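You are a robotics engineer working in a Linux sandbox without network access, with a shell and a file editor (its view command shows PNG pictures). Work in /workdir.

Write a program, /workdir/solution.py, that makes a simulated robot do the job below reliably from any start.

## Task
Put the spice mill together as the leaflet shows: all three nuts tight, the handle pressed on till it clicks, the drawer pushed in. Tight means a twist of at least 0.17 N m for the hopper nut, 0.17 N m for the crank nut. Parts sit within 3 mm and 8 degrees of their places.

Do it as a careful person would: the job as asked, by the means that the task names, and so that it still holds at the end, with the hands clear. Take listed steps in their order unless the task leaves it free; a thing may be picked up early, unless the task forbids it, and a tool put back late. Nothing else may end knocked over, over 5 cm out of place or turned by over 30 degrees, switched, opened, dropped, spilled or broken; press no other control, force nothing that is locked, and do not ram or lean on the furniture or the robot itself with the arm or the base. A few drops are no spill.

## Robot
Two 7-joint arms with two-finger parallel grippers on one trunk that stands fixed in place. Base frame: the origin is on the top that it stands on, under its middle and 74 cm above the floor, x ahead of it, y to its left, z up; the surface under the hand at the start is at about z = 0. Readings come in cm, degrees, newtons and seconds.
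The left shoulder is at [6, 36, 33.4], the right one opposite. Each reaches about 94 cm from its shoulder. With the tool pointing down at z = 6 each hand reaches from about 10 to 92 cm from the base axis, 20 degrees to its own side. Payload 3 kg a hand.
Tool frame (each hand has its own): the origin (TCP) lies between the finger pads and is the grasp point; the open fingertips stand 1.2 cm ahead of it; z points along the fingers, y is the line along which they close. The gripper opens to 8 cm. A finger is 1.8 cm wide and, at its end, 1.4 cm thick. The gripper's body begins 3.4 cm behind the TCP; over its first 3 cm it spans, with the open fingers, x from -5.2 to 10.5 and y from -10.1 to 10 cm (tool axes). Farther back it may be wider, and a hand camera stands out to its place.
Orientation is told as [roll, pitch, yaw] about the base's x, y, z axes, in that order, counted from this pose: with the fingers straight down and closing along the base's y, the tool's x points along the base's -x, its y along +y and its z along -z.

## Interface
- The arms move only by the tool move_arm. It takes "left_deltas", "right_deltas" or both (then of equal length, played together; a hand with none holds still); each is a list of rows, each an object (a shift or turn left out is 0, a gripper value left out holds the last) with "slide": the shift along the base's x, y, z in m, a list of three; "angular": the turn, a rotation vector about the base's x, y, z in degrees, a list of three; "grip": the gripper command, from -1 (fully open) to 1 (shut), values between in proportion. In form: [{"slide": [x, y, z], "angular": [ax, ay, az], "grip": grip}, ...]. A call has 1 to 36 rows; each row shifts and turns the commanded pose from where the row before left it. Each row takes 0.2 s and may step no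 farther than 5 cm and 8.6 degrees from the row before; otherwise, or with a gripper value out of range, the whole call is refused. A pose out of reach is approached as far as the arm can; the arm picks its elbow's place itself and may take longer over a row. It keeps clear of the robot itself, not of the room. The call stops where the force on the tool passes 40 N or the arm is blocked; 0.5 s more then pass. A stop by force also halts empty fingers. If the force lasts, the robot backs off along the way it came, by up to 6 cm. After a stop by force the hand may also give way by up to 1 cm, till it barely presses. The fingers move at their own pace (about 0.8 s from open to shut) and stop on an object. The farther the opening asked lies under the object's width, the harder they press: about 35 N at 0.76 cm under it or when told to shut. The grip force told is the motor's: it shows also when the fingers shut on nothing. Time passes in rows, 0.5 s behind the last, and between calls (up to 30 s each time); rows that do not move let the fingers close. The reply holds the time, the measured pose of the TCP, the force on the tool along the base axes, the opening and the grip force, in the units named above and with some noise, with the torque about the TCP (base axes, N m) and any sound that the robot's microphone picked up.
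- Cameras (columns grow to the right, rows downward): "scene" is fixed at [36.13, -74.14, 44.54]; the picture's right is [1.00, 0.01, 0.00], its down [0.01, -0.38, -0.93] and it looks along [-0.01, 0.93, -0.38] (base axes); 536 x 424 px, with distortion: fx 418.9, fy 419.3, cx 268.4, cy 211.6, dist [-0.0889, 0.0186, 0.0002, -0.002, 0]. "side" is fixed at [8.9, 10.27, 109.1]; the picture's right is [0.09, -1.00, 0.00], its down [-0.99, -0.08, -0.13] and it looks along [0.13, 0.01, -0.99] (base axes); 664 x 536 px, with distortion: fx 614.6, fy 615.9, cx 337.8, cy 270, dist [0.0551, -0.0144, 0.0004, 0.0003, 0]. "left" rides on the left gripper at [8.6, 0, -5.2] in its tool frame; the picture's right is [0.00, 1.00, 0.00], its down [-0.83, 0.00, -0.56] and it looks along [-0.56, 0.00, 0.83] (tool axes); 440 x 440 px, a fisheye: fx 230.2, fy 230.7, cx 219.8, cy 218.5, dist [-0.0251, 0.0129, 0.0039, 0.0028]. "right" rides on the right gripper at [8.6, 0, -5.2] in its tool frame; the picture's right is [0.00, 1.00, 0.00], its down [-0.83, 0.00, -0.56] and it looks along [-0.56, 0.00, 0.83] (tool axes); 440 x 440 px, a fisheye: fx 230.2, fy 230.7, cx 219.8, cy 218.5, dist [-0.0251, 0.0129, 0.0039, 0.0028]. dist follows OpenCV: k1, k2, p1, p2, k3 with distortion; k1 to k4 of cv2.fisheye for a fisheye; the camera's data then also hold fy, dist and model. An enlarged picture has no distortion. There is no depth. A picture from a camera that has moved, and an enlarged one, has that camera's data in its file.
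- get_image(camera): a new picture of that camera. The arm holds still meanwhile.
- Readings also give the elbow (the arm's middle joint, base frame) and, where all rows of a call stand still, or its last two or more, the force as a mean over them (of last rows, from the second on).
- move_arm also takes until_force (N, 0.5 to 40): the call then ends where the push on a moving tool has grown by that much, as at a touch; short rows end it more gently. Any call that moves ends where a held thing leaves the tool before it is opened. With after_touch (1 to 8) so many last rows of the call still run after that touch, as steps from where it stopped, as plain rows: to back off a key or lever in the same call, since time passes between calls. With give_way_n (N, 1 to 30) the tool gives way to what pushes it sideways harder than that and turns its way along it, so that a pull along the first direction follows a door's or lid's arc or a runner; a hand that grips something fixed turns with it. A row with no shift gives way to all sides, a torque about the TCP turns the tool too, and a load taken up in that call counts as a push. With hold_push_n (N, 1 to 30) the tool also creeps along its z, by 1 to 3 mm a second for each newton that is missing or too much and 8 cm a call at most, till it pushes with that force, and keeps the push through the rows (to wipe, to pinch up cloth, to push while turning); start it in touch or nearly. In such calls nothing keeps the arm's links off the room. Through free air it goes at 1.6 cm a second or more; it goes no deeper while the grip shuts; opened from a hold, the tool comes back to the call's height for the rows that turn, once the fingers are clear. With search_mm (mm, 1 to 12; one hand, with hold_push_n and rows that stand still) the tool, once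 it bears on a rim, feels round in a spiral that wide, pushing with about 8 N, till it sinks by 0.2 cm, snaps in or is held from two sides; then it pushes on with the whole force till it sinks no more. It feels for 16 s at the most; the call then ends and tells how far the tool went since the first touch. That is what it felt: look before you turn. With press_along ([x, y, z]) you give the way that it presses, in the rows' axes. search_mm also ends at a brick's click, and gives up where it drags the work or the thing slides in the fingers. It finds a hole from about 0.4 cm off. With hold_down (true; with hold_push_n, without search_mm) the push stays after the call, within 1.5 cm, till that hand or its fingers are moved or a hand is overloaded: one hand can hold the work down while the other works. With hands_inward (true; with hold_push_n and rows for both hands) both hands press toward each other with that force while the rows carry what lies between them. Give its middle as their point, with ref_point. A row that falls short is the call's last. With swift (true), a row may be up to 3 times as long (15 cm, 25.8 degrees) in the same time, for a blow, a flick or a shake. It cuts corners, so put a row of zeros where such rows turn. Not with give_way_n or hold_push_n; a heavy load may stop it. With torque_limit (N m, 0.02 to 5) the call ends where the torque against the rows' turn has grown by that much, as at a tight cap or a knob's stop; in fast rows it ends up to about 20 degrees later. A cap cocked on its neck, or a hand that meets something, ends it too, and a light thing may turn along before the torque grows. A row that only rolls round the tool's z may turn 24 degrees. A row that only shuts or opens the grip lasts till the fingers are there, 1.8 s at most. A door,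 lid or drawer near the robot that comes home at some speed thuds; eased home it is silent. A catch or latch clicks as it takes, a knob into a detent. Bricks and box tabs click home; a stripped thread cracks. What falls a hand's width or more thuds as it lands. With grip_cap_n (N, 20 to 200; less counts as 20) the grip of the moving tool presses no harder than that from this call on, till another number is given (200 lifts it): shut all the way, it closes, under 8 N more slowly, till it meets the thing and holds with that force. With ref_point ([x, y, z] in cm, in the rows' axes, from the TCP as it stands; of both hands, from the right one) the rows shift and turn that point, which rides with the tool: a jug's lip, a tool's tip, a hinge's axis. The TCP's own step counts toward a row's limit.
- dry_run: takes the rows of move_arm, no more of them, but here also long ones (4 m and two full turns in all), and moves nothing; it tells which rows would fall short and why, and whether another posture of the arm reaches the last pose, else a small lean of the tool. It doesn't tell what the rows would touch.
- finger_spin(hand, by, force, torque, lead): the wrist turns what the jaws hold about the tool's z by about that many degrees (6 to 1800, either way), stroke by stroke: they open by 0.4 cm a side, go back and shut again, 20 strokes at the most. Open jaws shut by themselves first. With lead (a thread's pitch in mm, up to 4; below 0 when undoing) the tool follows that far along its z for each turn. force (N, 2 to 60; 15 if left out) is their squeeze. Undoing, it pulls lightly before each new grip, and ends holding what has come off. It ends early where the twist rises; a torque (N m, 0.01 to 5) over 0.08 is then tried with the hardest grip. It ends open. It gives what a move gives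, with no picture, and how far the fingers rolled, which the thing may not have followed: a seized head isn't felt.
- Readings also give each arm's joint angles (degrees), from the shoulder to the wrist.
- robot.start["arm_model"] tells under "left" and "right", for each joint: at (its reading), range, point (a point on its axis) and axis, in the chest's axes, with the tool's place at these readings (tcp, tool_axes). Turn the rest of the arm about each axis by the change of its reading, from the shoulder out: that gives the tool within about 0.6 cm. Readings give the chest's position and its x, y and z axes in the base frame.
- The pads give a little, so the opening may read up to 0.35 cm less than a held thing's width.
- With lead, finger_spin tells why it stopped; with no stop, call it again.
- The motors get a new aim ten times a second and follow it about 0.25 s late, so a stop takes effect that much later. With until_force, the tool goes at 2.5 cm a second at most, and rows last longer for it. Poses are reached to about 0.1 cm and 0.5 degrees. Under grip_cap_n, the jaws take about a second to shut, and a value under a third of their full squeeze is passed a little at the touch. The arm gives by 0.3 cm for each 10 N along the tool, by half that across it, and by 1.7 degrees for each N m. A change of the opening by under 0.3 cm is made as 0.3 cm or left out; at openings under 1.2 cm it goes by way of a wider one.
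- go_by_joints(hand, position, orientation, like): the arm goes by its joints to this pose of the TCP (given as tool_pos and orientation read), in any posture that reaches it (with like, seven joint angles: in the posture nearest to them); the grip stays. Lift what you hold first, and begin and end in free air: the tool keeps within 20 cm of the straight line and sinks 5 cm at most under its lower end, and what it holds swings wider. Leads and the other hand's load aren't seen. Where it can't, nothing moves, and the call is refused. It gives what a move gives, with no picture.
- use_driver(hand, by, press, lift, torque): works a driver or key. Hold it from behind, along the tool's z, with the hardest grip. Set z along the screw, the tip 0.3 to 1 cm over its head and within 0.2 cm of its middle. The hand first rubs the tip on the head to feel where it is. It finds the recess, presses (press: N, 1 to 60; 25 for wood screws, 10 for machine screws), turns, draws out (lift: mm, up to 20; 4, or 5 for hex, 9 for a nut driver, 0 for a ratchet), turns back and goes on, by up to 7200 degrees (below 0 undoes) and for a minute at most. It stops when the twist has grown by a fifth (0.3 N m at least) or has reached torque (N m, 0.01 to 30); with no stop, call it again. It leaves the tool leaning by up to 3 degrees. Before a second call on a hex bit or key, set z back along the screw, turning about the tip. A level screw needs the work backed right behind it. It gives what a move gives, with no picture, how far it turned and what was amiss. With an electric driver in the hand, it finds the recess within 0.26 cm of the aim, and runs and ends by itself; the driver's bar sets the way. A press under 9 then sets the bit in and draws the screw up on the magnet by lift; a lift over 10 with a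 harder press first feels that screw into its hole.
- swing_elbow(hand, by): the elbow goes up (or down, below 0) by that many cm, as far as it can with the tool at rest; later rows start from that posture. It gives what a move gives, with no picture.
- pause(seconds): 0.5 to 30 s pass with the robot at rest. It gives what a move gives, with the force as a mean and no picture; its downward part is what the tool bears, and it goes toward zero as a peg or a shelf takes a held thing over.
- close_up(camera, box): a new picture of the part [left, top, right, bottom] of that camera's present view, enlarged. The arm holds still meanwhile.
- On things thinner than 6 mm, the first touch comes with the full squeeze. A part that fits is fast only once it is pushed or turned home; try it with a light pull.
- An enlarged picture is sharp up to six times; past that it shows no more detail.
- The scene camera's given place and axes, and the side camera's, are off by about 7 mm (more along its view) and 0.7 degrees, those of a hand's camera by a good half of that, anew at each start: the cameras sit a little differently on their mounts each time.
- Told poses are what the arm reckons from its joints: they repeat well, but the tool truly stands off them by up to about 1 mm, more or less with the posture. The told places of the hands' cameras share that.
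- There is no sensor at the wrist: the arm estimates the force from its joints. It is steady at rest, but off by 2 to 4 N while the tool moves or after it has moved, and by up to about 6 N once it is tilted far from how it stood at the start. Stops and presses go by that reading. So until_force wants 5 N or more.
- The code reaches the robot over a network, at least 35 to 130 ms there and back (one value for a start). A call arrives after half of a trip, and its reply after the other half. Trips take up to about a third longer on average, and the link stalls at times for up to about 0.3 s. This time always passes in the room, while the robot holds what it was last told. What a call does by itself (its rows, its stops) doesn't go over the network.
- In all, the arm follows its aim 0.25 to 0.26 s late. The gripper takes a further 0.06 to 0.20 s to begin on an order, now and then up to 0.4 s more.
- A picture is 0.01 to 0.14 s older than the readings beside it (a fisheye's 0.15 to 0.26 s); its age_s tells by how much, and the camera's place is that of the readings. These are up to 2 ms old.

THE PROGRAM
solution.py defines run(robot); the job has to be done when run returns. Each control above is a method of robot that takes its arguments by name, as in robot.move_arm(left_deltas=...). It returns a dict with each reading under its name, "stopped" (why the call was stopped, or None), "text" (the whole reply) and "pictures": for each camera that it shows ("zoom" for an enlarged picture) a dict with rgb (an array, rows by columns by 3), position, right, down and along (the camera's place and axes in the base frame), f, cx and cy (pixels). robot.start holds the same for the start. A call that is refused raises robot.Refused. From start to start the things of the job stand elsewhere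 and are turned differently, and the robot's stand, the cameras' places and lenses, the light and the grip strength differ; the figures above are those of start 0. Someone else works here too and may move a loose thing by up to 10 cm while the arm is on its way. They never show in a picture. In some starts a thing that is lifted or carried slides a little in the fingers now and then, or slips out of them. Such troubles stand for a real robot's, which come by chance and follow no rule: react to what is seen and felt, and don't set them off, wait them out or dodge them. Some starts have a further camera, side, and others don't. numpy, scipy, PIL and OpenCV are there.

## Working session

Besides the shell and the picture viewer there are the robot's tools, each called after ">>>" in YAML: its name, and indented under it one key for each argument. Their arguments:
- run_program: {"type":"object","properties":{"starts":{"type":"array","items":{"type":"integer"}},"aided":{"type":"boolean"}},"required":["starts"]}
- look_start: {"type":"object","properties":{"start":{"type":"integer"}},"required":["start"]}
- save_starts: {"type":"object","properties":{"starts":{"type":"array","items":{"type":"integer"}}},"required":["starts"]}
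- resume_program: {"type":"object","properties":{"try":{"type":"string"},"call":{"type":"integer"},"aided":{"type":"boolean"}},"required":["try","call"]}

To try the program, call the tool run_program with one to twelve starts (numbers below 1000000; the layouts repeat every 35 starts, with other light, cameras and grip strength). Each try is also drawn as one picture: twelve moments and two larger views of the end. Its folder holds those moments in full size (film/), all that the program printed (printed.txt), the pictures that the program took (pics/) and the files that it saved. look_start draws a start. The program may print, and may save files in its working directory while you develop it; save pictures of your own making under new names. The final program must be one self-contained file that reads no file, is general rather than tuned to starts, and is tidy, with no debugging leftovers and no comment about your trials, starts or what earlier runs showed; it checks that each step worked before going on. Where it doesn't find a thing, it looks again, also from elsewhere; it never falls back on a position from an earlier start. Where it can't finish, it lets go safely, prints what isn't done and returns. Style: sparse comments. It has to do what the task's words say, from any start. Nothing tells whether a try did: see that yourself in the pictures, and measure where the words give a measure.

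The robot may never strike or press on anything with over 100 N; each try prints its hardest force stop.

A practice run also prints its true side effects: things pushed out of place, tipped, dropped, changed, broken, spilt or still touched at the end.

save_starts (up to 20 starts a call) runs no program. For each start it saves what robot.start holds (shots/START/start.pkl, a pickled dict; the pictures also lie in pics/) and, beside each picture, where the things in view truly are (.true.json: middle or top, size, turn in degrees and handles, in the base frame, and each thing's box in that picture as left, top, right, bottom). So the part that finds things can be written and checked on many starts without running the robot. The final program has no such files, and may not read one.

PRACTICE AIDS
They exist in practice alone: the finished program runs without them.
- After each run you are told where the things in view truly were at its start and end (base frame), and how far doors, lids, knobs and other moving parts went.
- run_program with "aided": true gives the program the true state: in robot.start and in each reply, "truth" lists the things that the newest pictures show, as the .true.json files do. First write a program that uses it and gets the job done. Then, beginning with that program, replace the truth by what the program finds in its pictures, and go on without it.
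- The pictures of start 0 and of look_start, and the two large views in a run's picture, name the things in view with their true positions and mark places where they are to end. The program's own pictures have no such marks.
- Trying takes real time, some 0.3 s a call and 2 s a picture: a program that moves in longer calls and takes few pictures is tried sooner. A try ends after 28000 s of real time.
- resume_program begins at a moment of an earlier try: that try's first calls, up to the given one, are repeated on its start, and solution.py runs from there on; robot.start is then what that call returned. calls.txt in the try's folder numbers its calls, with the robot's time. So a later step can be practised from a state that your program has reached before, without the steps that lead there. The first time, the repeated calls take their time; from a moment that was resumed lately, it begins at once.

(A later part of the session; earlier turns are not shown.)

```bash
cd /workdir; echo == 34; awk '/\[535s/{p=1} /\[570s/{p=0} p' runs/057_start34/log.txt | cut -c1-260; grep -E "^ *42[5-9]" runs/057_start34/calls.txt | cut -c1-200; echo == 3;  awk '/STEP drawer/{p=1} p' runs/057_start3/log.txt | cut -c1-200 | head -60
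```

```text
== 34
[535s #419] sight case 0.71 [37.75 -8.5  -0.02] ypr[159.6   0.    0. ] moved [ 0.04 -0.   -0.02] ypr[-0.4  0.   0. ]
[535s #420] NUTYAW hopper nut -176 [37.75 -8.5 ]
[550s #429] move_arm says ['stopped in row 11 (left hand): the force on the tool passed its limit at 40 N (the readings are from after the stop); the commanded pose is now the measured one']
[550s #429] FAILED the fingers met something beside the nut
[555s #437] found case 0.8 0.82 True [1.   0.45 1.  ] FALSE off 9.9 turned 178 [38. -8.]
[560s #441] sight case 0.73 [37.64 -8.41 -0.01] ypr[159.1   0.    0. ] moved [-0.04  0.02 -0.01] ypr[0. 0. 0.]
[575s #458] twists [ 0.12 -0.03 -0.09 -0.02  0.12 -0.01 -0.16 -0.05  0.03 -0.09 -0.14 -0.03] -0.03 [3.36, 3.36, 3.36, 3.36, 3.36, 3.36, 3.36, 3.36, 3.36, 3.36, 3.36, 3.36]
[587s #471] twists [ 0.17  0.41  0.08  0.07 -0.2  -0.13  0.21  0.34  0.22  0.24  0.15 -0.04] 0.13 [2.37, 2.39, 2.42, 2.42, 2.39, 2.37, 2.37, 2.39, 2.41, 2.42, 2.39, 2.37]
[591s #473] stroke -27 pos[30.89, -5.78, 10.55] o[0.0, 0.1, -19.8] F[-2.8, 4.2, 1.2] M[-0.06, -0.24, 0.22] w2.44 g30.3
[602s #486] twists [ 0.02  0.    0.05  0.04 -0.09 -0.04 -0.05  0.08  0.03 -0.01 -0.05 -0.02] -0.0 [3.42, 3.42, 3.42, 3.42, 3.42, 3.42, 3.42, 3.42, 3.42, 3.42, 3.42, 3.42]
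[613s #499] twists [ 0.2   0.39  0.24  0.31  0.08 -0.03  0.22  0.17  0.17  0.13 -0.03 -0.04] 0.15 [2.37, 2.38, 2.41, 2.42, 2.41, 2.38, 2.37, 2.39, 2.41, 2.42, 2.41, 2.38]
[616s #503] sight case 0.68 [37.62 -8.42 -0.02] ypr[158.8   0.    0. ] moved [ 0.02  0.02 -0.01] ypr[-0.2  0.   0. ]
[616s #504] NUTYAW hopper nut -179 [37.62 -8.42]
[650s #529] sight case 0.78 [37.42 -8.26 -0.  ] ypr[157.9   0.    0. ] moved [ 0.24 -0.08  0.02] ypr[-0.9  0.   0. ]
[650s #530] NUTYAW hopper nut 179 [37.42 -8.26]
[650s #531] offset hopper nut 0.7 [0.01 0.   0.06] ypr[ 0.3 -0.3  0.1]
[650s #532]   TRUE hopper nut rel [ 7.13 -0.03  9.7 ] yaw 179 tilt 0 [9.1, 10.4]
[652s #533] CHECKPOINT 5
[652s #533] STEP second hopper nut tight
[652s #533] fit plan hopper nut right 1.16 2.4 [ 0.  -0.   1.4] ypr[180.   0.   0.]
[662s #541] sight hopper nut 0.75 [19.09 10.53 -0.  ] ypr[-2.7  0.   0. ] moved [-0.23 -0.16 -0.  ] ypr[0. 0. 0.]
[670s #545] gripped pos[19.1, 10.53, 1.41] o[0.1, 0.0, 177.4] F[-0.3, 0.6, 0.7] M[-0.2, -0.03, 0.01] w2.37 g29.9
[672s #548] inspect hopper nut 0.86 change [-0.06  0.05  0.03] ypr[0. 0. 0.] err 0.3 tilt 0/0
[676s #551] showing 0.274
[676s #552] sight case 0.57 [37.33 -8.26 -0.02] ypr[157.4   0.    0. ] moved [ 0.09  0.03 -0.01] ypr[-0.5  0.   0. ]
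[676s #553] inspect hopper nut 0.83 change [ 0.14  0.   -0.08] ypr[0. 0. 0.] err 0.2 tilt 0/0
[677s #554] showing 0.23
[678s #556] sight case 0.56 [37.31 -8.24  0.  ] ypr[157.4   0.    0. ] moved [ 0.02 -0.01  0.02] ypr[0. 0. 0.]
[678s #557] inspect hopper nut 0.82 change [-0.01 -0.01  0.01] ypr[0. 0. 0.] err 0.2 tilt 0/0
[680s #559] aligned pos[43.95, -10.95, 12.34] o[0.4, 0.2, 137.5] F[-0.1, 0.1, 0.0] M[-0.04, 0.04, 0.13] w2.37 g30.4
[683s #561] move_arm says ["stopped in row 8 (right hand): the force on the tool changed by as much as was asked; the commanded pose now lies on the row's line, as far along as the tool got"]
[683s #561] lowered [ 0.01 -0.01  0.03] pos[43.96, -10.96, 11.1] o[0.1, -0.1, 137.6] F[-0.9, 1.2, 1.2] M[-0.17, -0.1, 0.09] w2.37 g30.4
[687s #565] offset hopper nut 0.8 [ 0.   -0.01  0.59] ypr[ 0.4 -0.2  0.3]
[687s #566]   TRUE hopper nut rel [-7.26  0.09 10.4 ] yaw 85 tilt 0 [9.7, 11.0]
[697s #573] sight case 0.78 [37.39 -8.37 -0.01] ypr[157.6   0.    0. ] moved [-0.12  0.09 -0.01] ypr[0.1 0.  0. ]
[708s #581] stroke 2072 pos[44.03, -10.97, 10.52] o[0.0, -0.1, -60.6] F[-2.0, 6.7, 0.9] M[0.24, 0.03, -0.12] w2.44 g30.2
[712s #583] stroke 1985 pos[44.06, -11.0, 10.45] o[0.3, 0.1, -60.1] F[-1.7, 3.5, 0.6] M[0.03, -0.45, -0.04] w2.44 g30.0
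[716s #585] stroke 1898 pos[44.04, -10.96, 10.53] o[-0.1, -0.1, -60.4] F[-0.5, 3.9, -0.5] M[0.14, 0.03, 0.12] w2.44 g29.7
[721s #587] stroke 1811 pos[44.09, -11.01, 10.55] o[0.0, 0.0, -60.2] F[-1.3, 1.2, -0.3] M[-0.11, -0.4, -0.1] w2.44 g30.0
[725s #589] stroke 1723 pos[44.08, -10.99, 10.59] o[0.4, 0.0, -60.6] F[-1.3, 3.8, 0.1] M[0.11, -0.24, 0.05] w2.44 g30.2
[730s #591] stroke 1636 pos[44.06, -10.95, 10.58] o[0.0, 0.0, -60.4] F[-1.8, 2.9, 2.4] M[0.18, -0.42, -0.09] w2.44 g30.0
[734s #593] stroke 1548 pos[44.04, -10.95, 10.55] o[0.0, 0.0, -60.5] F[-2.6, 3.4, 0.0] M[0.19, -0.38, -0.06] w2.44 g30.1
[740s #595] stroke 1461 pos[44.08, -11.03, 10.54] o[0.0, -0.3, -60.0] F[0.2, 0.2, -0.9] M[0.13, -0.11, 0.05] w2.44 g29.7
[745s #597] stroke 1374 pos[44.04, -10.93, 10.6] o[-0.3, 0.0, -60.5] F[0.1, 3.2, -1.0] M[0.17, -0.16, -0.07] w2.44 g29.9
[749s #599] stroke 1286 pos[44.06, -10.96, 10.53] o[-0.1, 0.3, -60.5] F[-0.6, 5.1, 0.3] M[-0.01, -0.11, 0.01] w2.44 g29.7
[754s #601] stroke 1199 pos[44.06, -10.96, 10.52] o[0.3, 0.1, -60.3] F[0.2, 1.2, -0.3] M[0.3, -0.29, -0.04] w2.44 g30.1
[758s #603] stroke 1111 pos[44.02, -10.92, 10.51] o[0.3, -0.1, -60.4] F[-2.0, 3.8, -1.2] M[-0.21, -0.45, -0.08] w2.44 g29.5
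[763s #605] stroke 1024 pos[44.08, -10.97, 10.54] o[0.1, 0.0, -60.3] F[0.1, 0.2, 0.5] M[0.14, -0.14, 0.02] w2.44 g30.2
[767s #607] stroke 936 pos[44.07, -10.96, 10.57] o[0.2, 0.0, -60.9] F[-1.8, 4.6, 1.0] M[-0.01, -0.28, -0.18] w2.44 g30.1
[771s #609] stroke 849 pos[44.08, -10.99, 10.58] o[-0.1, -0.1, -59.9] F[-2.5, 3.2, 2.2] M[0.1, -0.36, -0.03] w2.44 g30.6
[776s #611] stroke 762 pos[44.03, -10.95, 10.54] o[0.0, -0.1, -60.6] F[-1.5, 3.7, -1.6] M[0.47, -0.03, -0.03] w2.44 g30.2
[781s #613] stroke 674 pos[44.05, -10.96, 10.53] o[0.1, -0.3, -60.5] F[0.7, 2.8, -0.2] M[0.16, -0.26, 0.08] w2.44 g29.8
[786s #615] stroke 587 pos[44.08, -11.01, 10.59] o[-0.1, -0.2, -60.5] F[0.4, 0.2, -1.2] M[0.15, -0.26, 0.01] w2.42 g29.7
[790s #617] stroke 499 pos[44.06, -10.98, 10.58] o[-0.2, 0.0, -60.5] F[-0.8, 4.8, 2.2] M[0.04, -0.09, -0.01] w2.42 g29.9
[794s #619] stroke 412 pos[44.05, -10.9, 10.54] o[-0.2, 0.2, -60.6] F[-0.8, 2.1, 0.3] M[0.27, -0.26, 0.0] w2.42 g30.2
[799s #621] stroke 325 pos[44.01, -10.89, 10.48] o[0.2, 0.0, -60.0] F[-3.6, 4.9, 0.5] M[0.2, -0.37, -0.01] w2.42 g30.1
[804s #623] stroke 237 pos[44.08, -10.96, 10.63] o[0.1, -0.1, -60.6] F[2.1, 2.4, -0.1] M[-0.05, -0.28, 0.06] w2.42 g29.2
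[808s #625] stroke 150 pos[44.07, -10.98, 10.55] o[-0.2, 0.3, -60.1] F[0.8, 0.5, -0.1] M[0.08, -0.18, -0.15] w2.42 g30.1
[813s #627] stroke 63 pos[44.04, -10.94, 10.55] o[-0.2, 0.2, -60.0] F[-2.3, 2.7, -0.4] M[0.17, -0.12, 0.13] w2.41 g30.6
[817s #629] stroke -25 pos[44.06, -10.98, 10.58] o[0.0, 0.1, -60.5] F[-0.5, 0.0, 0.2] M[0.13, -0.41, -0.07] w2.38 g30.2
[829s #642] twists [-0.06  0.05  0.12 -0.03 -0.14 -0.12  0.   -0.04 -0.05 -0.07  0.06  0.03] -0.02 [3.37, 3.37, 3.37, 3.37, 3.37, 3.37, 3.37, 3.37, 3.37, 3.37, 3.37, 3.37]
[840s #655] twists [ 0.16  0.21  0.2   0.    0.04 -0.04  0.34  0.29  0.15  0.23  0.04 -0.13] 0.12 [2.37, 2.39, 2.41, 2.42, 2.41, 2.38, 2.37, 2.38, 2.41, 2.42, 2.41, 2.38]
[844s #657] stroke -27 pos[44.08, -10.99, 10.61] o[0.0, 0.1, -20.2] F[-1.9, 3.7, 1.6] M[0.15, -0.29, 0.16] w2.44 g29.9
[855s #670] twists [-0.07 -0.07 -0.02 -0.01 -0.07 -0.09 -0.08 -0.1   0.04 -0.04 -0.05 -0.15] -0.06 [3.42, 3.42, 3.42, 3.42, 3.42, 3.42, 3.42, 3.42, 3.42, 3.42, 3.42, 3.42]
[866s #683] twists [ 0.01  0.17  0.06 -0.03  0.11  0.05  0.32  0.52  0.22  0.2   0.18 -0.03] 0.15 [2.37, 2.38, 2.41, 2.42, 2.41, 2.38, 2.37, 2.38, 2.41, 2.42, 2.41, 2.38]
[869s #687] sight case 0.76 [37.38 -8.34 -0.01] ypr[158.   0.   0.] moved [ 0.02 -0.03 -0.  ] ypr[0.4 0.  0. ]
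[869s #688] NUTYAW hopper nut 62 [37.38 -8.34]
[900s #709] sight case 0.75 [37.53 -8.33  0.02] ypr[157.5   0.    0. ] moved [-0.13 -0.07  0.03] ypr[-0.5  0.   0. ]
[900s #710] NUTYAW hopper nut 60 [37.53 -8.33]
[900s #711] offset hopper nut 0.75 [0.04 0.05 0.04] ypr[0.7 0.1 0.2]
[900s #712]   TRUE hopper nut rel [-7.17 -0.    9.7 ] yaw 60 tilt 0 [9.1, 10.4]
[902s #713] CHECKPOINT 6
[902s #713] STEP collar on the spindle
[902s #713] fit plan collar left 1.34 2.35 [0.12 0.   1.64] ypr[ 0. 20.  0.]
[906s #717] sight collar 0.81 [38.48 38.58  0.  ] ypr[-0.5  0.   0. ] moved [ 0.04 -0.15  0.  ] ypr[0. 0. 0.]
[913s #721] gripped pos[38.63, 38.6, 1.65] o[0.1, 20.0, -0.3] F[-1.2, -0.4, -1.3] M[0.22, -0.27, 0.06] w2.3 g30.2
[915s #724] inspect collar 0.75 change [ 0.09  0.01 -0.05] ypr[0. 0. 0.] err 0.1 tilt 0/0
[918s #727] showing 0.19
[918s #728] sight case 0.74 [37.5  -8.25 -0.03] ypr[157.1   0.    0. ] moved [ 0.06 -0.06 -0.04] ypr[-0.4  0.   0. ]
[918s #729] inspect collar 0.78 change [0.02 0.01 0.  ] ypr[0. 0. 0.] err 0.1 tilt 0/0
[922s #733] showing 0.188
[923s #735] sight case 0.74 [37.51 -8.31 -0.01] ypr[157.3   0.    0. ] moved [-0.03  0.05  0.02] ypr[0.1 0.  0. ]
[923s #736] inspect collar 0.84 change [ 0.01 -0.05 -0.04] ypr[0. 0. 0.] err 0.1 tilt 0/0
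[927s #741] aligned pos[37.69, -8.36, 18.27] o[0.1, 20.0, -22.3] F[0.1, 0.6, -2.1] M[0.25, 0.04, 0.02] w2.3 g30.0
[934s #743] move_arm says ["stopped in row 24 (left hand): the force on the tool changed by as much as was asked; the commanded pose now lies on the row's line, as far along as the tool got"]
[934s #743] lowered [-0.01 -0.01  0.1 ] pos[37.73, -8.39, 14.72] o[0.1, 20.0, -22.8] F[-0.5, -1.7, -0.5] M[0.38, -0.15, -0.08] w2.3 g30.1
[937s #747] offset collar 0.87 [ 0.06 -0.01  0.14] ypr[ 0.2 -0.2  0. ]
[937s #748]   TRUE spindle collar rel [-0.04  0.09 13.7 ] yaw -40 tilt 0 [13.1, 14.2]
[938s #749] CHECKPOINT 7
[938s #749] STEP crank on the square
[940s #752] square 0.5 0.2
[940s #752] fit plan crank left 2.05 1.78 [ 1.6 -0.   1.4] ypr[0. 0. 0.]
[944s #757] sight crank 0.73 [18.89 -4.13  0.  ] ypr[-72.6   0.    0. ] moved [0.13 0.05 0.  ] ypr[0.1 0.  0. ]
[949s #760] gripped pos[19.34, -5.65, 1.4] o[0.2, -0.1, -72.5] F[-0.9, 0.3, 0.7] M[0.04, -0.35, -0.17] w1.76 g30.0
[952s #763] inspect crank 0.75 change [-0.01  0.01 -0.04] ypr[-0.3  0.   0.2] err 0.1 tilt 0/0
[956s #767] showing 0.272
[956s #768] sight case 0.78 [37.51 -8.29  0.01] ypr[157.4   0.    0. ] moved [ 0.   -0.02  0.01] ypr[0.1 0.  0. ]
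[956s #769] inspect crank 0.75 change [ 0.06 -0.   -0.04] ypr[0. 0. 0.] err 0.1 tilt 0/1
[957s #770] showing 0.236
[958s #772] sight case 0.74 [37.52 -8.33 -0.  ] ypr[157.4   0.    0. ] moved [-0.02  0.03 -0.01] ypr[0. 0. 0.]
[958s #773] inspect crank 0.74 change [-0.02 -0.01 -0.01] ypr[0. 0. 0.] err 0.0 tilt 0/0
[959s #774] aligned pos[38.97, -8.92, 17.96] o[0.6, -0.1, -22.5] F[-0.2, -1.0, -0.1] M[0.16, -0.16, -0.05] w1.76 g30.1
[963s #776] lowered [-0.02 -0.02  0.03] pos[38.99, -8.97, 15.7] o[0.3, -0.3, -22.5] F[-0.7, 0.0, 0.2] M[0.15, -0.12, -0.16] w1.76 g30.1
[966s #779]   TRUE mill crank rel [-3.72  0.05 14.9 ] yaw -179 tilt 11 [12.9, 17.0]
[968s #782] crank 0.74 [-0.01  0.01  0.04] ypr[-178.9   10.9    0. ]
[970s #783] CHECKPOINT 8
[970s #783] STEP crank nut tight
[970s #783] shift crank nut right 1.55 [12.06  1.87  1.69] ypr[-160.7  -30.     0. ] [20.  8.  0.] ypr[0. 0. 0.]
[991s #789] sight crank nut 0.74 [11.68  1.53 -0.  ] ypr[-0.7  0.   0. ] moved [-0.21 -0.28  0.  ] ypr[0. 0. 0.]
[999s #795] gripped pos[11.85, 1.61, 1.67] o[-0.1, -29.8, -160.8] F[3.3, 3.1, 2.4] M[-0.36, 0.12, 0.27] w2.37 g29.7
[1002s #798] inspect crank nut 0.68 change [ 0.09  0.05 -0.18] ypr[0. 0. 0.] err 0.2 tilt 0/0
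[1003s #801] inspect crank nut 0.63 change [ 0.01  0.02 -0.04] ypr[0. 0. 0.] err 0.2 tilt 0/0
[1008s #804] put pos[19.98, 8.08, 1.65] o[-0.2, -29.9, -160.1] F[1.5, 2.4, 7.2] M[-0.3, 0.17, 0.22] w2.37 g29.5
[1011s #806] fit plan crank nut right 0.69 2.4 [0.  0.  1.4] ypr[-140.    0.    0.]
[1014s #810] sight crank nut 0.7 [20.03  7.93  0.  ] ypr[0. 0. 0.] moved [ 0.03 -0.07  0.  ] ypr[0. 0. 0.]
[1019s #813] gripped pos[20.05, 7.94, 1.43] o[0.0, 0.0, -140.0] F[-0.5, 1.3, 1.9] M[-0.18, -0.06, 0.14] w2.41 g30.7
[1022s #816] inspect crank nut 0.83 change [-0.11  0.02  0.04] ypr[-0.1  0.5 -0.1] err 0.3 tilt 0/1
[1025s #819] showing 0.304
[1025s #820] sight case 0.74 [37.44 -8.33 -0.01] ypr[157.2   0.    0. ] moved [ 0.08  0.03 -0.01] ypr[-0.2  0.   0. ]
[1025s #821] inspect crank nut 0.83 change [-0.01 -0.02 -0.02] ypr[0. 0. 0.] err 0.3 tilt 0/1
[1028s #825] showing 0.288
[1030s #827] sight case 0.67 [37.48 -8.36  0.02] ypr[157.1   0.    0. ] moved [-0.05  0.01  0.03] ypr[-0.1  0.   0. ]
[1030s #828] inspect crank nut 0.84 change [ 0.07  0.04 -0.03] ypr[0. 0. 0.] err 0.3 tilt 1/0
[1031s #829] aligned pos[37.6, -8.3, 18.48] o[-0.2, -0.8, 176.8] F[-0.2, 0.9, 1.0] M[-0.04, -0.01, 0.09] w2.41 g29.7
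[1034s #831] move_arm says ["stopped in row 8 (right hand): the force on the tool changed by as much as was asked; the commanded pose now lies on the row's line, as far along as the tool got"]
[1034s #831] lowered [-0.06  0.05  0.3 ] pos[37.5, -8.27, 17.48] o[-0.3, -0.4, 176.8] F[-1.2, 1.8, 1.4] M[-0.17, -0.06, 0.1] w2.41 g30.5
[1040s #832] move_arm says ['the right tool went since the first touch: [-0.26, -0.07, -0.35]', 'stopped in row 5 (right hand): it sank and bears again, or is held from two sides; the commanded pose is now the measured one']
[1040s #832] felt [-0.31 -0.01 -0.06] pos[37.25, -8.33, 17.12] o[-0.3, -0.1, 176.8] F[0.4, 1.4, -0.1] M[-0.25, 0.01, 0.11] w2.39 g29.6
[1044s #836] offset crank nut 0.7 [-0.06 -0.05  0.6 ] ypr[-0.3 -0.5  0.1]
[1044s #837]   TRUE crank nut rel [-0.04  0.09 16.7 ] yaw -136 tilt 0 [15.7, 17.7]
[1050s #842] crank 0.59 [-0.02 -0.31  0.08] ypr[179.5  11.2  -0.3]
[1050s #842] stop right [ 40.98 -14.42  14.1 ] ypr[-60.  90.   0.] [-12.  34.   9. 125.  56.  98.  20.] 45 [37.48 -8.36 16.87] ypr[-30.   0.   0.]
[1078s #853] sight case 0.76 [37.56 -8.31  0.01] ypr[157.5   0.    0. ] moved [-0.05 -0.08 -0.01] ypr[0.4 0.  0. ]
[1087s #860] stroke 2187 pos[37.58, -8.28, 16.86] o[0.1, 0.1, -75.3] F[1.3, 0.3, 0.4] M[0.22, -0.17, -0.14] w2.42 g29.8
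[1091s #862] stroke 2100 pos[37.57, -8.34, 16.83] o[-0.1, -0.1, -75.1] F[-0.9, 0.1, -0.3] M[0.13, -0.1, 0.05] w2.42 g30.1
[1095s #864] stroke 2013 pos[37.52, -8.28, 16.84] o[0.0, 0.0, -75.3] F[0.3, 1.2, -0.2] M[-0.04, -0.07, 0.12] w2.41 g30.5
[1100s #866] stroke 1925 pos[37.56, -8.32, 16.87] o[0.1, 0.2, -75.4] F[-1.7, 0.3, 0.7] M[0.0, -0.43, -0.12] w2.41 g30.3
[1105s #868] stroke 1839 pos[37.57, -8.24, 16.83] o[0.0, 0.1, -74.9] F[-0.7, 0.1, -0.8] M[0.17, -0.2, -0.11] w2.41 g30.3
[1109s #870] stroke 1751 pos[37.58, -8.27, 16.9] o[0.0, -0.3, -75.1] F[-0.7, -1.2, -0.7] M[0.23, -0.32, -0.13] w2.39 g29.8
[1114s #872] stroke 1664 pos[37.54, -8.29, 16.8] o[-0.2, 0.1, -75.5] F[-0.6, -1.2, -0.2] M[0.35, -0.23, -0.06] w2.41 g30.0
[1119s #874] stroke 1577 pos[37.55, -8.3, 16.88] o[-0.1, 0.0, -75.3] F[-2.1, 1.3, -0.8] M[0.12, -0.31, 0.01] w2.39 g30.2
[1123s #876] stroke 1489 pos[37.54, -8.32, 16.86] o[0.2, 0.0, -75.2] F[0.8, 1.1, -1.3] M[-0.02, 0.0, -0.04] w2.39 g29.8
[1128s #878] stroke 1402 pos[37.56, -8.34, 16.83] o[-0.1, 0.1, -75.5] F[-0.3, 0.6, 0.9] M[0.04, -0.05, -0.02] w2.38 g29.9
[1132s #880] stroke 1315 pos[37.58, -8.35, 16.86] o[-0.1, 0.0, -75.3] F[-1.6, 0.5, -0.2] M[0.03, -0.12, -0.03] w2.37 g29.9
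[1137s #882] stroke 1227 pos[37.57, -8.35, 16.88] o[-0.1, 0.0, -75.3] F[-1.2, 0.8, 0.6] M[0.08, -0.14, -0.02] w2.37 g29.9
< truncated lines 147-173 >
[1313s #1027] offset crank nut 0.77 [ 0.06  0.02 -0.03] ypr[-0.5  0.  -0.2]
[1313s #1028]   TRUE crank nut rel [ 0.   0.  16.1] yaw -20 tilt 0 [15.1, 17.1]
[1316s #1030] CHECKPOINT 9
[1316s #1030] STEP crank along the case
[1323s #1037] crank 0.63 [0.1  0.06 0.06] ypr[164.    0.    0.4]
[1323s #1038]   TRUE burr spindle rel [ 0.   0.  10.8] yaw 65 tilt 0 [5.4, 16.2]
[1323s #1038]   TRUE mill crank rel [-3.38  1.06 15.5 ] yaw 164 tilt 0 [14.3, 16.7]
[1323s #1038]   TRUE crank nut rel [ 0.   0.  16.1] yaw -20 tilt 0 [15.1, 17.1]
[1340s #1045] crank 0.86 [0.11 0.04 0.06] ypr[-0.4 -0.3  0.1]
[1340s #1046]   TRUE burr spindle rel [ 0.09  0.04 10.8 ] yaw -99 tilt 1 [5.4, 16.2]
[1340s #1046]   TRUE mill crank rel [ 3.77  0.08 15.5 ] yaw 0 tilt 1 [14.2, 16.7]
[1340s #1046]   TRUE crank nut rel [ 0.18  0.08 16.1 ] yaw 176 tilt 1 [15.1, 17.1]
[1342s #1047] CHECKPOINT 10
[1342s #1047] STEP handle pressed on
[1342s #1047] shift handle left 3.31 [ 11.39 -14.24   1.84] ypr[-22.7  19.9  -4.3] [18.49  9.13  1.48] ypr[-150.   86.  180.]
[1356s #1052] sight handle 0.77 [ 10.75 -16.04   1.48] ypr[-109.9   86.  -180. ] moved [ 0.01 -0.17 -0.14] ypr[-0.1  0.  -1.4]
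[1364s #1058] gripped pos[11.45, -14.44, 1.82] o[-4.3, 19.7, -21.4] F[-0.9, -0.8, -0.1] M[0.17, -0.2, 0.02] w3.46 g29.8
[1367s #1061] inspect handle 0.69 change [-0.04  0.02  0.06] ypr[0. 0. 0.] err 0.1 tilt 93/94
[1370s #1065] inspect handle 0.81 change [-0.   -0.01 -0.04] ypr[0. 0. 0.] err 0.1 tilt 93/94
[1375s #1068] move_arm says ["stopped in row 5 (left hand): the force on the tool changed by as much as was asked; the commanded pose now lies on the row's line, as far along as the tool got"]
[1375s #1068] put pos[20.09, 9.91, 1.82] o[-4.4, 19.5, -61.4] F[-0.8, -1.2, 0.5] M[0.24, 0.05, 0.05] w3.46 g30.0
[1378s #1070] fit plan handle right 2.56 2.6 [-0.34 -0.    2.36] ypr[180.  80.   0.]
[1387s #1077] sight handle 0.77 [18.27  9.19  1.48] ypr[-150.6   86.  -180. ] moved [ 0.01  0.17 -0.16] ypr[0.  0.  0.6]
[1394s #1081] gripped pos[20.31, 10.33, 1.64] o[0.1, -13.7, -150.8] F[0.7, 0.8, 0.0] M[-0.12, 0.17, 0.05] w2.46 g30.2
[1396s #1084] inspect handle 0.76 change [-0.04  0.04 -0.05] ypr[0. 0. 0.] err 0.2 tilt 94/94
[1402s #1088] showing 0.408
[1402s #1089] sight crank 0.55 [37.2  -8.58 14.38] ypr[153.3   0.    0. ] moved [0.21 0.41 0.05] ypr[-3.7  0.   0. ]
[1402s #1090] inspect handle 0.75 change [-0.03 -0.01  0.06] ypr[0. 0. 0.] err 0.2 tilt 1/0
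[1406s #1095] showing 0.444
[1408s #1097] sight crank 0.69 [37.33 -8.29 14.34] ypr[155.9   0.    0. ] moved [ 0.01 -0.32 -0.04] ypr[2.6 0.  0. ]
[1408s #1098] inspect handle 0.76 change [ 0.02 -0.03 -0.02] ypr[0. 0. 0.] err 0.2 tilt 0/0
[1411s #1102] aligned pos[30.7, -5.05, 19.46] o[-1.7, 80.3, 94.2] F[5.4, 0.2, 1.1] M[0.01, 0.37, -0.53] w2.46 g29.7
[1416s #1105] pecked [0. 0. 0.] -0.13 pos[30.73, -5.09, 18.06] o[1.2, 80.4, 97.0] F[6.4, 2.0, -0.4] M[-0.17, 0.39, -0.49] w2.46 g29.7
[1419s #1106] move_arm says ['heard: snap']
[1419s #1106] pressed 15 -0.24 pos[30.77, -5.01, 17.25] o[0.1, 80.6, 95.9] F[3.4, 2.5, 15.1] M[-0.16, 0.29, -0.35] w2.46 g29.7
[1423s #1110] offset handle 0.73 [-0.04  0.03 -0.12] ypr[ 0.  -0.6  0.5]
[1423s #1111]   TRUE mill crank rel [ 3.68  0.04 15.5 ] yaw -1 tilt 1 [14.2, 16.7]
[1423s #1111]   TRUE crank handle rel [ 7.3  -0.05 16.8 ] yaw -72 tilt 1 [15.0, 18.6]
[1425s #1112] CHECKPOINT 11
[1425s #1112] STEP crank still along the case
[1433s #1119] crank 0.82 [0.08 0.04 0.07] ypr[-1.   0.4 -0.3]
[1433s #1120]   TRUE burr spindle rel [ 0.09  0.04 10.8 ] yaw -99 tilt 1 [5.4, 16.3]
[1433s #1120]   TRUE mill crank rel [ 3.68  0.04 15.5 ] yaw -1 tilt 1 [14.2, 16.7]
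[1433s #1120]   TRUE crank nut rel [ 0.18  0.08 16.1 ] yaw 175 tilt 1 [15.1, 17.1]
[1436s #1121] CHECKPOINT 12
[1436s #1121] STEP drawer pushed in
[1436s #1121] shift drawer right 1.22 [ 34.68 -30.34   2.6 ] ypr[-11.2  30.    0. ] [ 49.66 -38.87   0.  ] ypr[30.  0.  0.]
[1450s #1127] sight drawer 0.74 [ 32.86 -39.45  -0.  ] ypr[-11.1   0.    0. ] moved [ 0.15 -0.01  0.  ] ypr[0. 0. 0.]
[1459s #1133] gripped pos[34.8, -30.39, 2.63] o[0.0, 29.8, -11.2] F[0.9, 2.5, 2.0] M[-0.32, -0.04, 0.35] w0.36 g30.2
[1461s #1136] inspect drawer 0.7 change [-0.1  -0.1   0.05] ypr[0. 0. 0.] err 0.3 tilt 0/0
[1463s #1139] inspect drawer 0.73 change [-0.08 -0.05  0.06] ypr[0. 0. 0.] err 0.2 tilt 0/0
[1468s #1142] move_arm says ["stopped in row 5 (right hand): the force on the tool changed by as much as was asked; the commanded pose now lies on the row's line, as far along as the tool got"]
[1468s #1142] put pos[45.22, -30.73, 2.63] o[-0.1, 29.7, 29.9] F[3.4, 1.6, 4.9] M[-0.04, 0.21, 0.23] w0.36 g30.4
[1470s #1144] fit plan drawer right 0.89 1.74 [ 0.   -2.33  1.69] ypr[-90.  30.   0.]
[1475s #1149] sight drawer 0.64 [ 49.68 -38.97   0.  ] ypr[29.8  0.   0. ] moved [-0.03 -0.09  0.  ] ypr[-0.2  0.   0. ]
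[1484s #1156] gripped pos[50.87, -41.03, 1.75] o[-0.1, 30.0, -60.1] F[0.0, 1.2, 1.6] M[-0.22, 0.04, 0.19] w1.67 g30.4
[1486s #1159] inspect drawer 0.63 change [-0.07 -0.03  0.02] ypr[0. 0. 0.] err 0.2 tilt 0/0
[1493s #1163] showing 0.172
[1498s #1167] sight case 0.7 [37.48 -8.33  0.01] ypr[156.9   0.    0. ] moved [0.05 0.07 0.02] ypr[-0.5  0.   0. ]
[1503s #1171] inspect drawer 0.51 change [-0.01 -0.02  0.21] ypr[0. 0. 0.] err 0.1 tilt 2/0
[1507s #1175] showing 0.266
[1508s #1177] inspect drawer 0.55 change [-0.02 -0.02  0.09] ypr[0. 0. 0.] err 0.1 tilt 1/0
[1512s #1181] aligned pos[44.57, 8.27, 2.89] o[-0.2, 30.0, 66.9] F[2.7, 1.5, 1.9] M[-0.02, 0.21, 0.06] w1.67 g30.2
[1520s #1186] pecked [0. 0. 0.] -0.02 pos[43.72, 6.46, 2.77] o[0.1, 29.6, 67.1] F[3.4, 2.6, -0.2] M[-0.25, 0.33, 0.03] w1.67 g29.7
[1523s #1188] slid [ 0.06 -0.01  0.09] pos[42.78, 4.08, 2.85] o[0.3, 30.2, 67.2] F[1.5, 3.2, -0.4] M[-0.33, 0.26, 0.06] w1.67 g30.4
[1525s #1191]   TRUE mill drawer rel [ 0.01 -7.71  2.9 ] yaw 0 tilt 2 [0.7, 5.1]
[1539s #1197] move_arm says ["stopped in row 4 (right hand): the force on the tool changed by as much as was asked; the commanded pose now lies on the row's line, as far along as the tool got"]
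[1539s #1197] closed -0.13112337615935402 pos[41.19, 0.83, 3.41] o[0.2, 44.4, 67.0] F[1.8, 2.8, 0.6] M[-0.15, 0.16, 0.03] w0.0 g23.4 [ 0.   -9.75  3.34] ypr[-90.  45.   0.]
[1551s #1207] sight case 0.78 [37.58 -8.34 -0.03] ypr[157.4   0.    0. ] moved [-0.09 -0.03 -0.03] ypr[0.5 0.  0. ]
[1551s #1208] offset drawer 0.7 [-0.07  0.09  0.01] ypr[ 0.1  0.1 -0.3]
[1551s #1209]   TRUE mill drawer rel [ 0.05 -2.15  2.9 ] yaw 0 tilt 0 [1.0, 4.9]
[1553s #1210] CHECKPOINT 13
[1553s #1210] STEP crank left along the case
[1556s #1214] crank 0.79 [ 0.07 -0.    0.21] ypr[-1.1  2.3  0. ]
[1556s #1215]   TRUE burr spindle rel [ 0.09  0.04 10.8 ] yaw -99 tilt 1 [5.4, 16.3]
[1556s #1215]   TRUE mill crank rel [ 3.72 -0.05 15.5 ] yaw -1 tilt 1 [14.2, 16.7]
[1556s #1215]   TRUE crank nut rel [ 0.18  0.08 16.1 ] yaw 175 tilt 1 [15.1, 17.1]
[1558s #1216] CHECKPOINT 14
425 541.5 s move_arm
426 542.2 s move_arm
427 546.0 s move_arm
428 546.7 s move_arm
429 549.5 s move_arm
== 3
[1611s #1164] STEP drawer pushed in
[1611s #1164] fit plan drawer left 0.99 1.74 [ 0.   -2.24  1.69] ypr[-90.  15.   0.]
[1616s #1169] sight drawer 0.61 [ 31.52 -21.52  -0.  ] ypr[2.8 0.  0. ] moved [-0.04  0.01 -0.  ] ypr[0. 0. 0.]
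[1624s #1174] gripped pos[31.64, -23.7, 1.69] o[0.0, 15.1, -87.4] F[1.1, -1.1, -1.4] M[0.09, 0.1, 0.11] w1.66 g25.4
[1627s #1177] inspect drawer 0.48 change [-0.06 -0.04  0.06] ypr[ 0.4  1.  -0.2] err 0.1 tilt 0/1
[1632s #1181] showing 0.048
[1637s #1185] sight case 0.55 [26.55  3.16 -0.02] ypr[76.5  0.   0. ] moved [ 0.37 -0.02  0.01] ypr[0.2 0.  0. ]
[1642s #1189] inspect drawer 0.49 change [-0.04  0.03 -0.05] ypr[ 0.1 -1.7  0. ] err 0.0 tilt 3/2
[1647s #1194] showing 0.172
[1648s #1196] inspect drawer 0.55 change [-0.04  0.01  0.01] ypr[ 0.6 -0.1  0.4] err 0.1 tilt 1/1
[1653s #1201] aligned pos[43.92, -1.0, 2.84] o[0.0, 14.9, -13.7] F[0.5, 0.1, -0.8] M[-0.01, -0.06, 0.14] w1.66 g25.0
[1658s #1204] move_arm says ["stopped in row 10 (left hand): the force on the tool changed by as much as was asked; the commanded pose now lies on the row's line, as far along as the tool got"]
[1658s #1204] pecked [0. 0. 0.] 1.23 pos[43.15, -1.0, 2.74] o[0.1, 15.4, -13.7] F[1.8, 0.7, -0.7] M[0.03, -0.02, 0.2] w1.66 g25.0
[1666s #1212] move_arm says ["stopped in row 9 (left hand): the force on the tool changed by as much as was asked; the commanded pose now lies on the row's line, as far along as the tool got"]
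[1666s #1212] pecked [ 0.   0.  -0.1] 1.24 pos[43.17, -0.95, 2.68] o[-0.3, 15.0, -13.4] F[0.5, -1.0, -0.9] M[0.06, -0.09, -0.03] w1.66 g25.7
[1675s #1220] move_arm says ["stopped in row 9 (left hand): the force on the tool changed by as much as was asked; the commanded pose now lies on the row's line, as far along as the tool got"]
[1675s #1220] pecked [ 0.03  0.11 -0.1 ] 1.22 pos[43.18, -0.81, 2.64] o[0.2, 15.1, -13.5] F[2.3, 0.1, 0.0] M[-0.07, 0.11, 0.11] w1.66 g25.1
[1681s #1225] move_arm says ["stopped in row 9 (left hand): the force on the tool changed by as much as was asked; the commanded pose now lies on the row's line, as far along as the tool got"]
[1681s #1225] pecked [-0.03 -0.11 -0.1 ] 1.22 pos[43.13, -1.04, 2.57] o[0.3, 15.4, -13.6] F[2.5, -1.0, -1.4] M[0.03, -0.06, 0.02] w1.66 g24.8
[1690s #1233] move_arm says ["stopped in row 10 (left hand): the force on the tool changed by as much as was asked; the commanded pose now lies on the row's line, as far along as the tool got"]
[1690s #1233] pecked [ 0.05  0.21 -0.1 ] 1.19 pos[43.18, -0.71, 2.62] o[0.0, 15.3, -13.8] F[1.5, 1.5, -1.7] M[-0.2, -0.12, 0.14] w1.66 g25.3
[1697s #1238] move_arm says ["stopped in row 10 (left hand): the force on the tool changed by as much as was asked; the commanded pose now lies on the row's line, as far along as the tool got"]
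[1697s #1238] pecked [-0.05 -0.21 -0.1 ] 1.21 pos[43.11, -1.07, 2.64] o[-0.1, 14.9, -13.5] F[1.2, 0.2, -3.2] M[-0.08, 0.04, -0.08] w1.66 g25.4
[1706s #1246] move_arm says ["stopped in row 11 (left hand): the force on the tool changed by as much as was asked; the commanded pose now lies on the row's line, as far along as the tool got"]
[1706s #1246] pecked [ 0.08  0.32 -0.1 ] 1.16 pos[43.17, -0.6, 2.69] o[0.0, 15.0, -13.9] F[0.9, 0.3, -1.8] M[-0.06, -0.2, 0.12] w1.66 g25.5
[1715s #1254] move_arm says ["stopped in row 11 (left hand): the force on the tool changed by as much as was asked; the commanded pose now lies on the row's line, as far along as the tool got"]
[1715s #1254] pecked [-0.08 -0.32 -0.1 ] 1.14 pos[43.0, -1.23, 2.65] o[-0.3, 15.0, -13.5] F[1.7, -0.9, -0.8] M[0.08, 0.05, 0.13] w1.66 g25.3
[1722s #1260] move_arm says ["stopped in row 11 (left hand): the force on the tool changed by as much as was asked; the commanded pose now lies on the row's line, as far along as the tool got"]
[1722s #1260] pecked [ 0.    0.   -0.35] 1.1 pos[43.03, -0.94, 2.37] o[-0.3, 15.1, -14.1] F[1.3, -0.3, -0.8] M[-0.01, -0.27, 0.04] w1.66 g25.2
[1728s #1264] move_arm says ["stopped in row 11 (left hand): the force on the tool changed by as much as was asked; the commanded pose now lies on the row's line, as far along as the tool got"]
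[1728s #1264] pecked [ 0.03  0.11 -0.35] 1.1 pos[43.04, -0.9, 2.47] o[0.1, 15.0, -13.9] F[1.1, -0.3, -1.3] M[-0.11, -0.12, -0.03] w1.66 g25.1
[1737s #1272] move_arm says ["stopped in row 11 (left hand): the force on the tool changed by as much as was asked; the commanded pose now lies on the row's line, as far along as the tool got"]
[1737s #1272] pecked [-0.03 -0.11 -0.35] 1.1 pos[43.02, -0.96, 2.39] o[0.1, 15.1, -13.6] F[1.5, 0.5, 0.0] M[-0.1, -0.34, 0.03] w1.66 g24.8
[1744s #1277] move_arm says ["stopped in row 11 (left hand): the force on the tool changed by as much as was asked; the commanded pose now lies on the row's line, as far along as the tool got"]
[1744s #1277] pecked [ 0.05  0.21 -0.35] 1.06 pos[43.04, -0.74, 2.42] o[0.0, 15.1, -13.7] F[1.4, -0.4, 0.0] M[-0.09, -0.22, 0.03] w1.66 g24.5
[1750s #1281] move_arm says ["stopped in row 14 (left hand): the force on the tool changed by as much as was asked; the commanded pose now lies on the row's line, as far along as the tool got"]
[1750s #1281] pecked [-0.05 -0.21 -0.35] 1.0 pos[42.88, -1.14, 2.42] o[0.1, 15.1, -13.6] F[1.1, -0.6, -1.3] M[0.02, -0.27, -0.04] w1.66 g25.2
[1759s #1288] move_arm says ["stopped in row 12 (left hand): the force on the tool changed by as much as was asked; the commanded pose now lies on the row's line, as far along as the tool got"]
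[1759s #1288] pecked [ 0.08  0.32 -0.35] 1.0 pos[43.01, -0.58, 2.42] o[0.0, 15.0, -13.8] F[0.5, -0.4, -0.6] M[-0.07, 0.02, 0.01] w1.66 g24.6
[1765s #1292] move_arm says ["stopped in row 12 (left hand): the force on the tool changed by as much as was asked; the commanded pose now lies on the row's line, as far along as the tool got"]
[1765s #1292] pecked [-0.08 -0.32 -0.35] 0.94 pos[42.8, -1.22, 2.35] o[0.0, 15.3, -13.8] F[1.0, -1.1, -1.3] M[-0.02, -0.31, -0.12] w1.66 g25.1
[1766s #1293] FAILED the drawer does not go in
[1776s #1304] found case 0.71 0.7 True [1.   0.46 0.99] FALSE off 7.6 turned 179 [27.  3.]
[1786s #1311] inspect drawer 0.22 change [-0.18 -0.04  0.01] ypr[ 0.7 -3.6 -0.2] err 0.8 tilt 1/4
[1792s #1314] put pos[43.52, -26.04, 1.61] o[-0.1, 15.3, -0.2] F[0.3, -0.4, 0.9] M[0.03, -0.23, 0.09] w1.66 g25.3
[1795s #1316] fit plan drawer right 0.57 1.74 [ 0.   -2.33  1.69] ypr[-90.  30.   0.]
[1807s #1324] sight drawer 0.63 [ 41.31 -25.81   0.  ] ypr[85.5  0.   0. ] moved [0.19 0.01 0.  ] ypr[-4.5  0.   0. ]
[1814s #1328] gripped pos[43.64, -26.04, 1.69] o[-0.2, 29.6, -4.9] F[-1.2, 1.3, -0.8] M[-0.15, -0.09, -0.27] w1.67 g24.6
[1817s #1331] inspect drawer 0.56 change [-0.04 -0.02  0.05] ypr[ 0.3 -0.7  0.3] err 0.1 tilt 0/0
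[1819s #1333] showing 0.164
[1825s #1337] sight case 0.7 [26.53  2.84  0.  ] ypr[76.3  0.   0. ] moved [ 0.03 -0.    0.  ] ypr[-0.1  0.   0. ]
[1830s #1342] inspect drawer 0.52 change [-0.06 -0.02  0.  ] ypr[ 0.1 -4.1  0.2] err 0.2 tilt 4/4
[1836s #1347] showing 0.284
[1837s #1349] inspect drawer 0.62 change [-0.06  0.04  0.01] ypr[0. 0. 0.] err 0.2 tilt 1/0
[1840s #1353] aligned pos[44.01, -1.41, 2.89] o[-0.1, 33.6, -14.0] F[-0.7, 0.4, -1.9] M[-0.02, 0.02, -0.16] w1.67 g24.6
[1847s #1356] pecked [0. 0. 0.] -0.26 pos[41.81, -0.86, 2.77] o[0.5, 33.5, -13.6] F[-1.4, 0.4, -2.9] M[0.12, -0.05, -0.27] w1.67 g25.3
[1850s #1358] slid [ 0.02 -0.01 -0.11] pos[39.55, -0.33, 2.62] o[-0.1, 33.5, -14.0] F[-1.1, 0.3, -3.1] M[0.13, -0.13, -0.24] w1.67 g24.9
[1852s #1361]   TRUE mill drawer rel [ 0.09 -7.81  2.9 ] yaw 0 tilt 2 [0.7, 5.1]
[1873s #1371] move_arm says ["stopped in row 6 (left hand): the force on the tool changed by as much as was asked; the commanded pose now lies on the row's line, as far along as the tool got"]
[1873s #1371] closed 0.030710238775893278 pos[35.98, 0.59, 3.59] o[0.1, 44.9, -13.6] F[2.0, -1.4, 0.5] M[0.08, -0.23, -0.03] w0.0 g19.5 [-0.   -9.75  3.34] ypr[-90.  45.   0.]
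```

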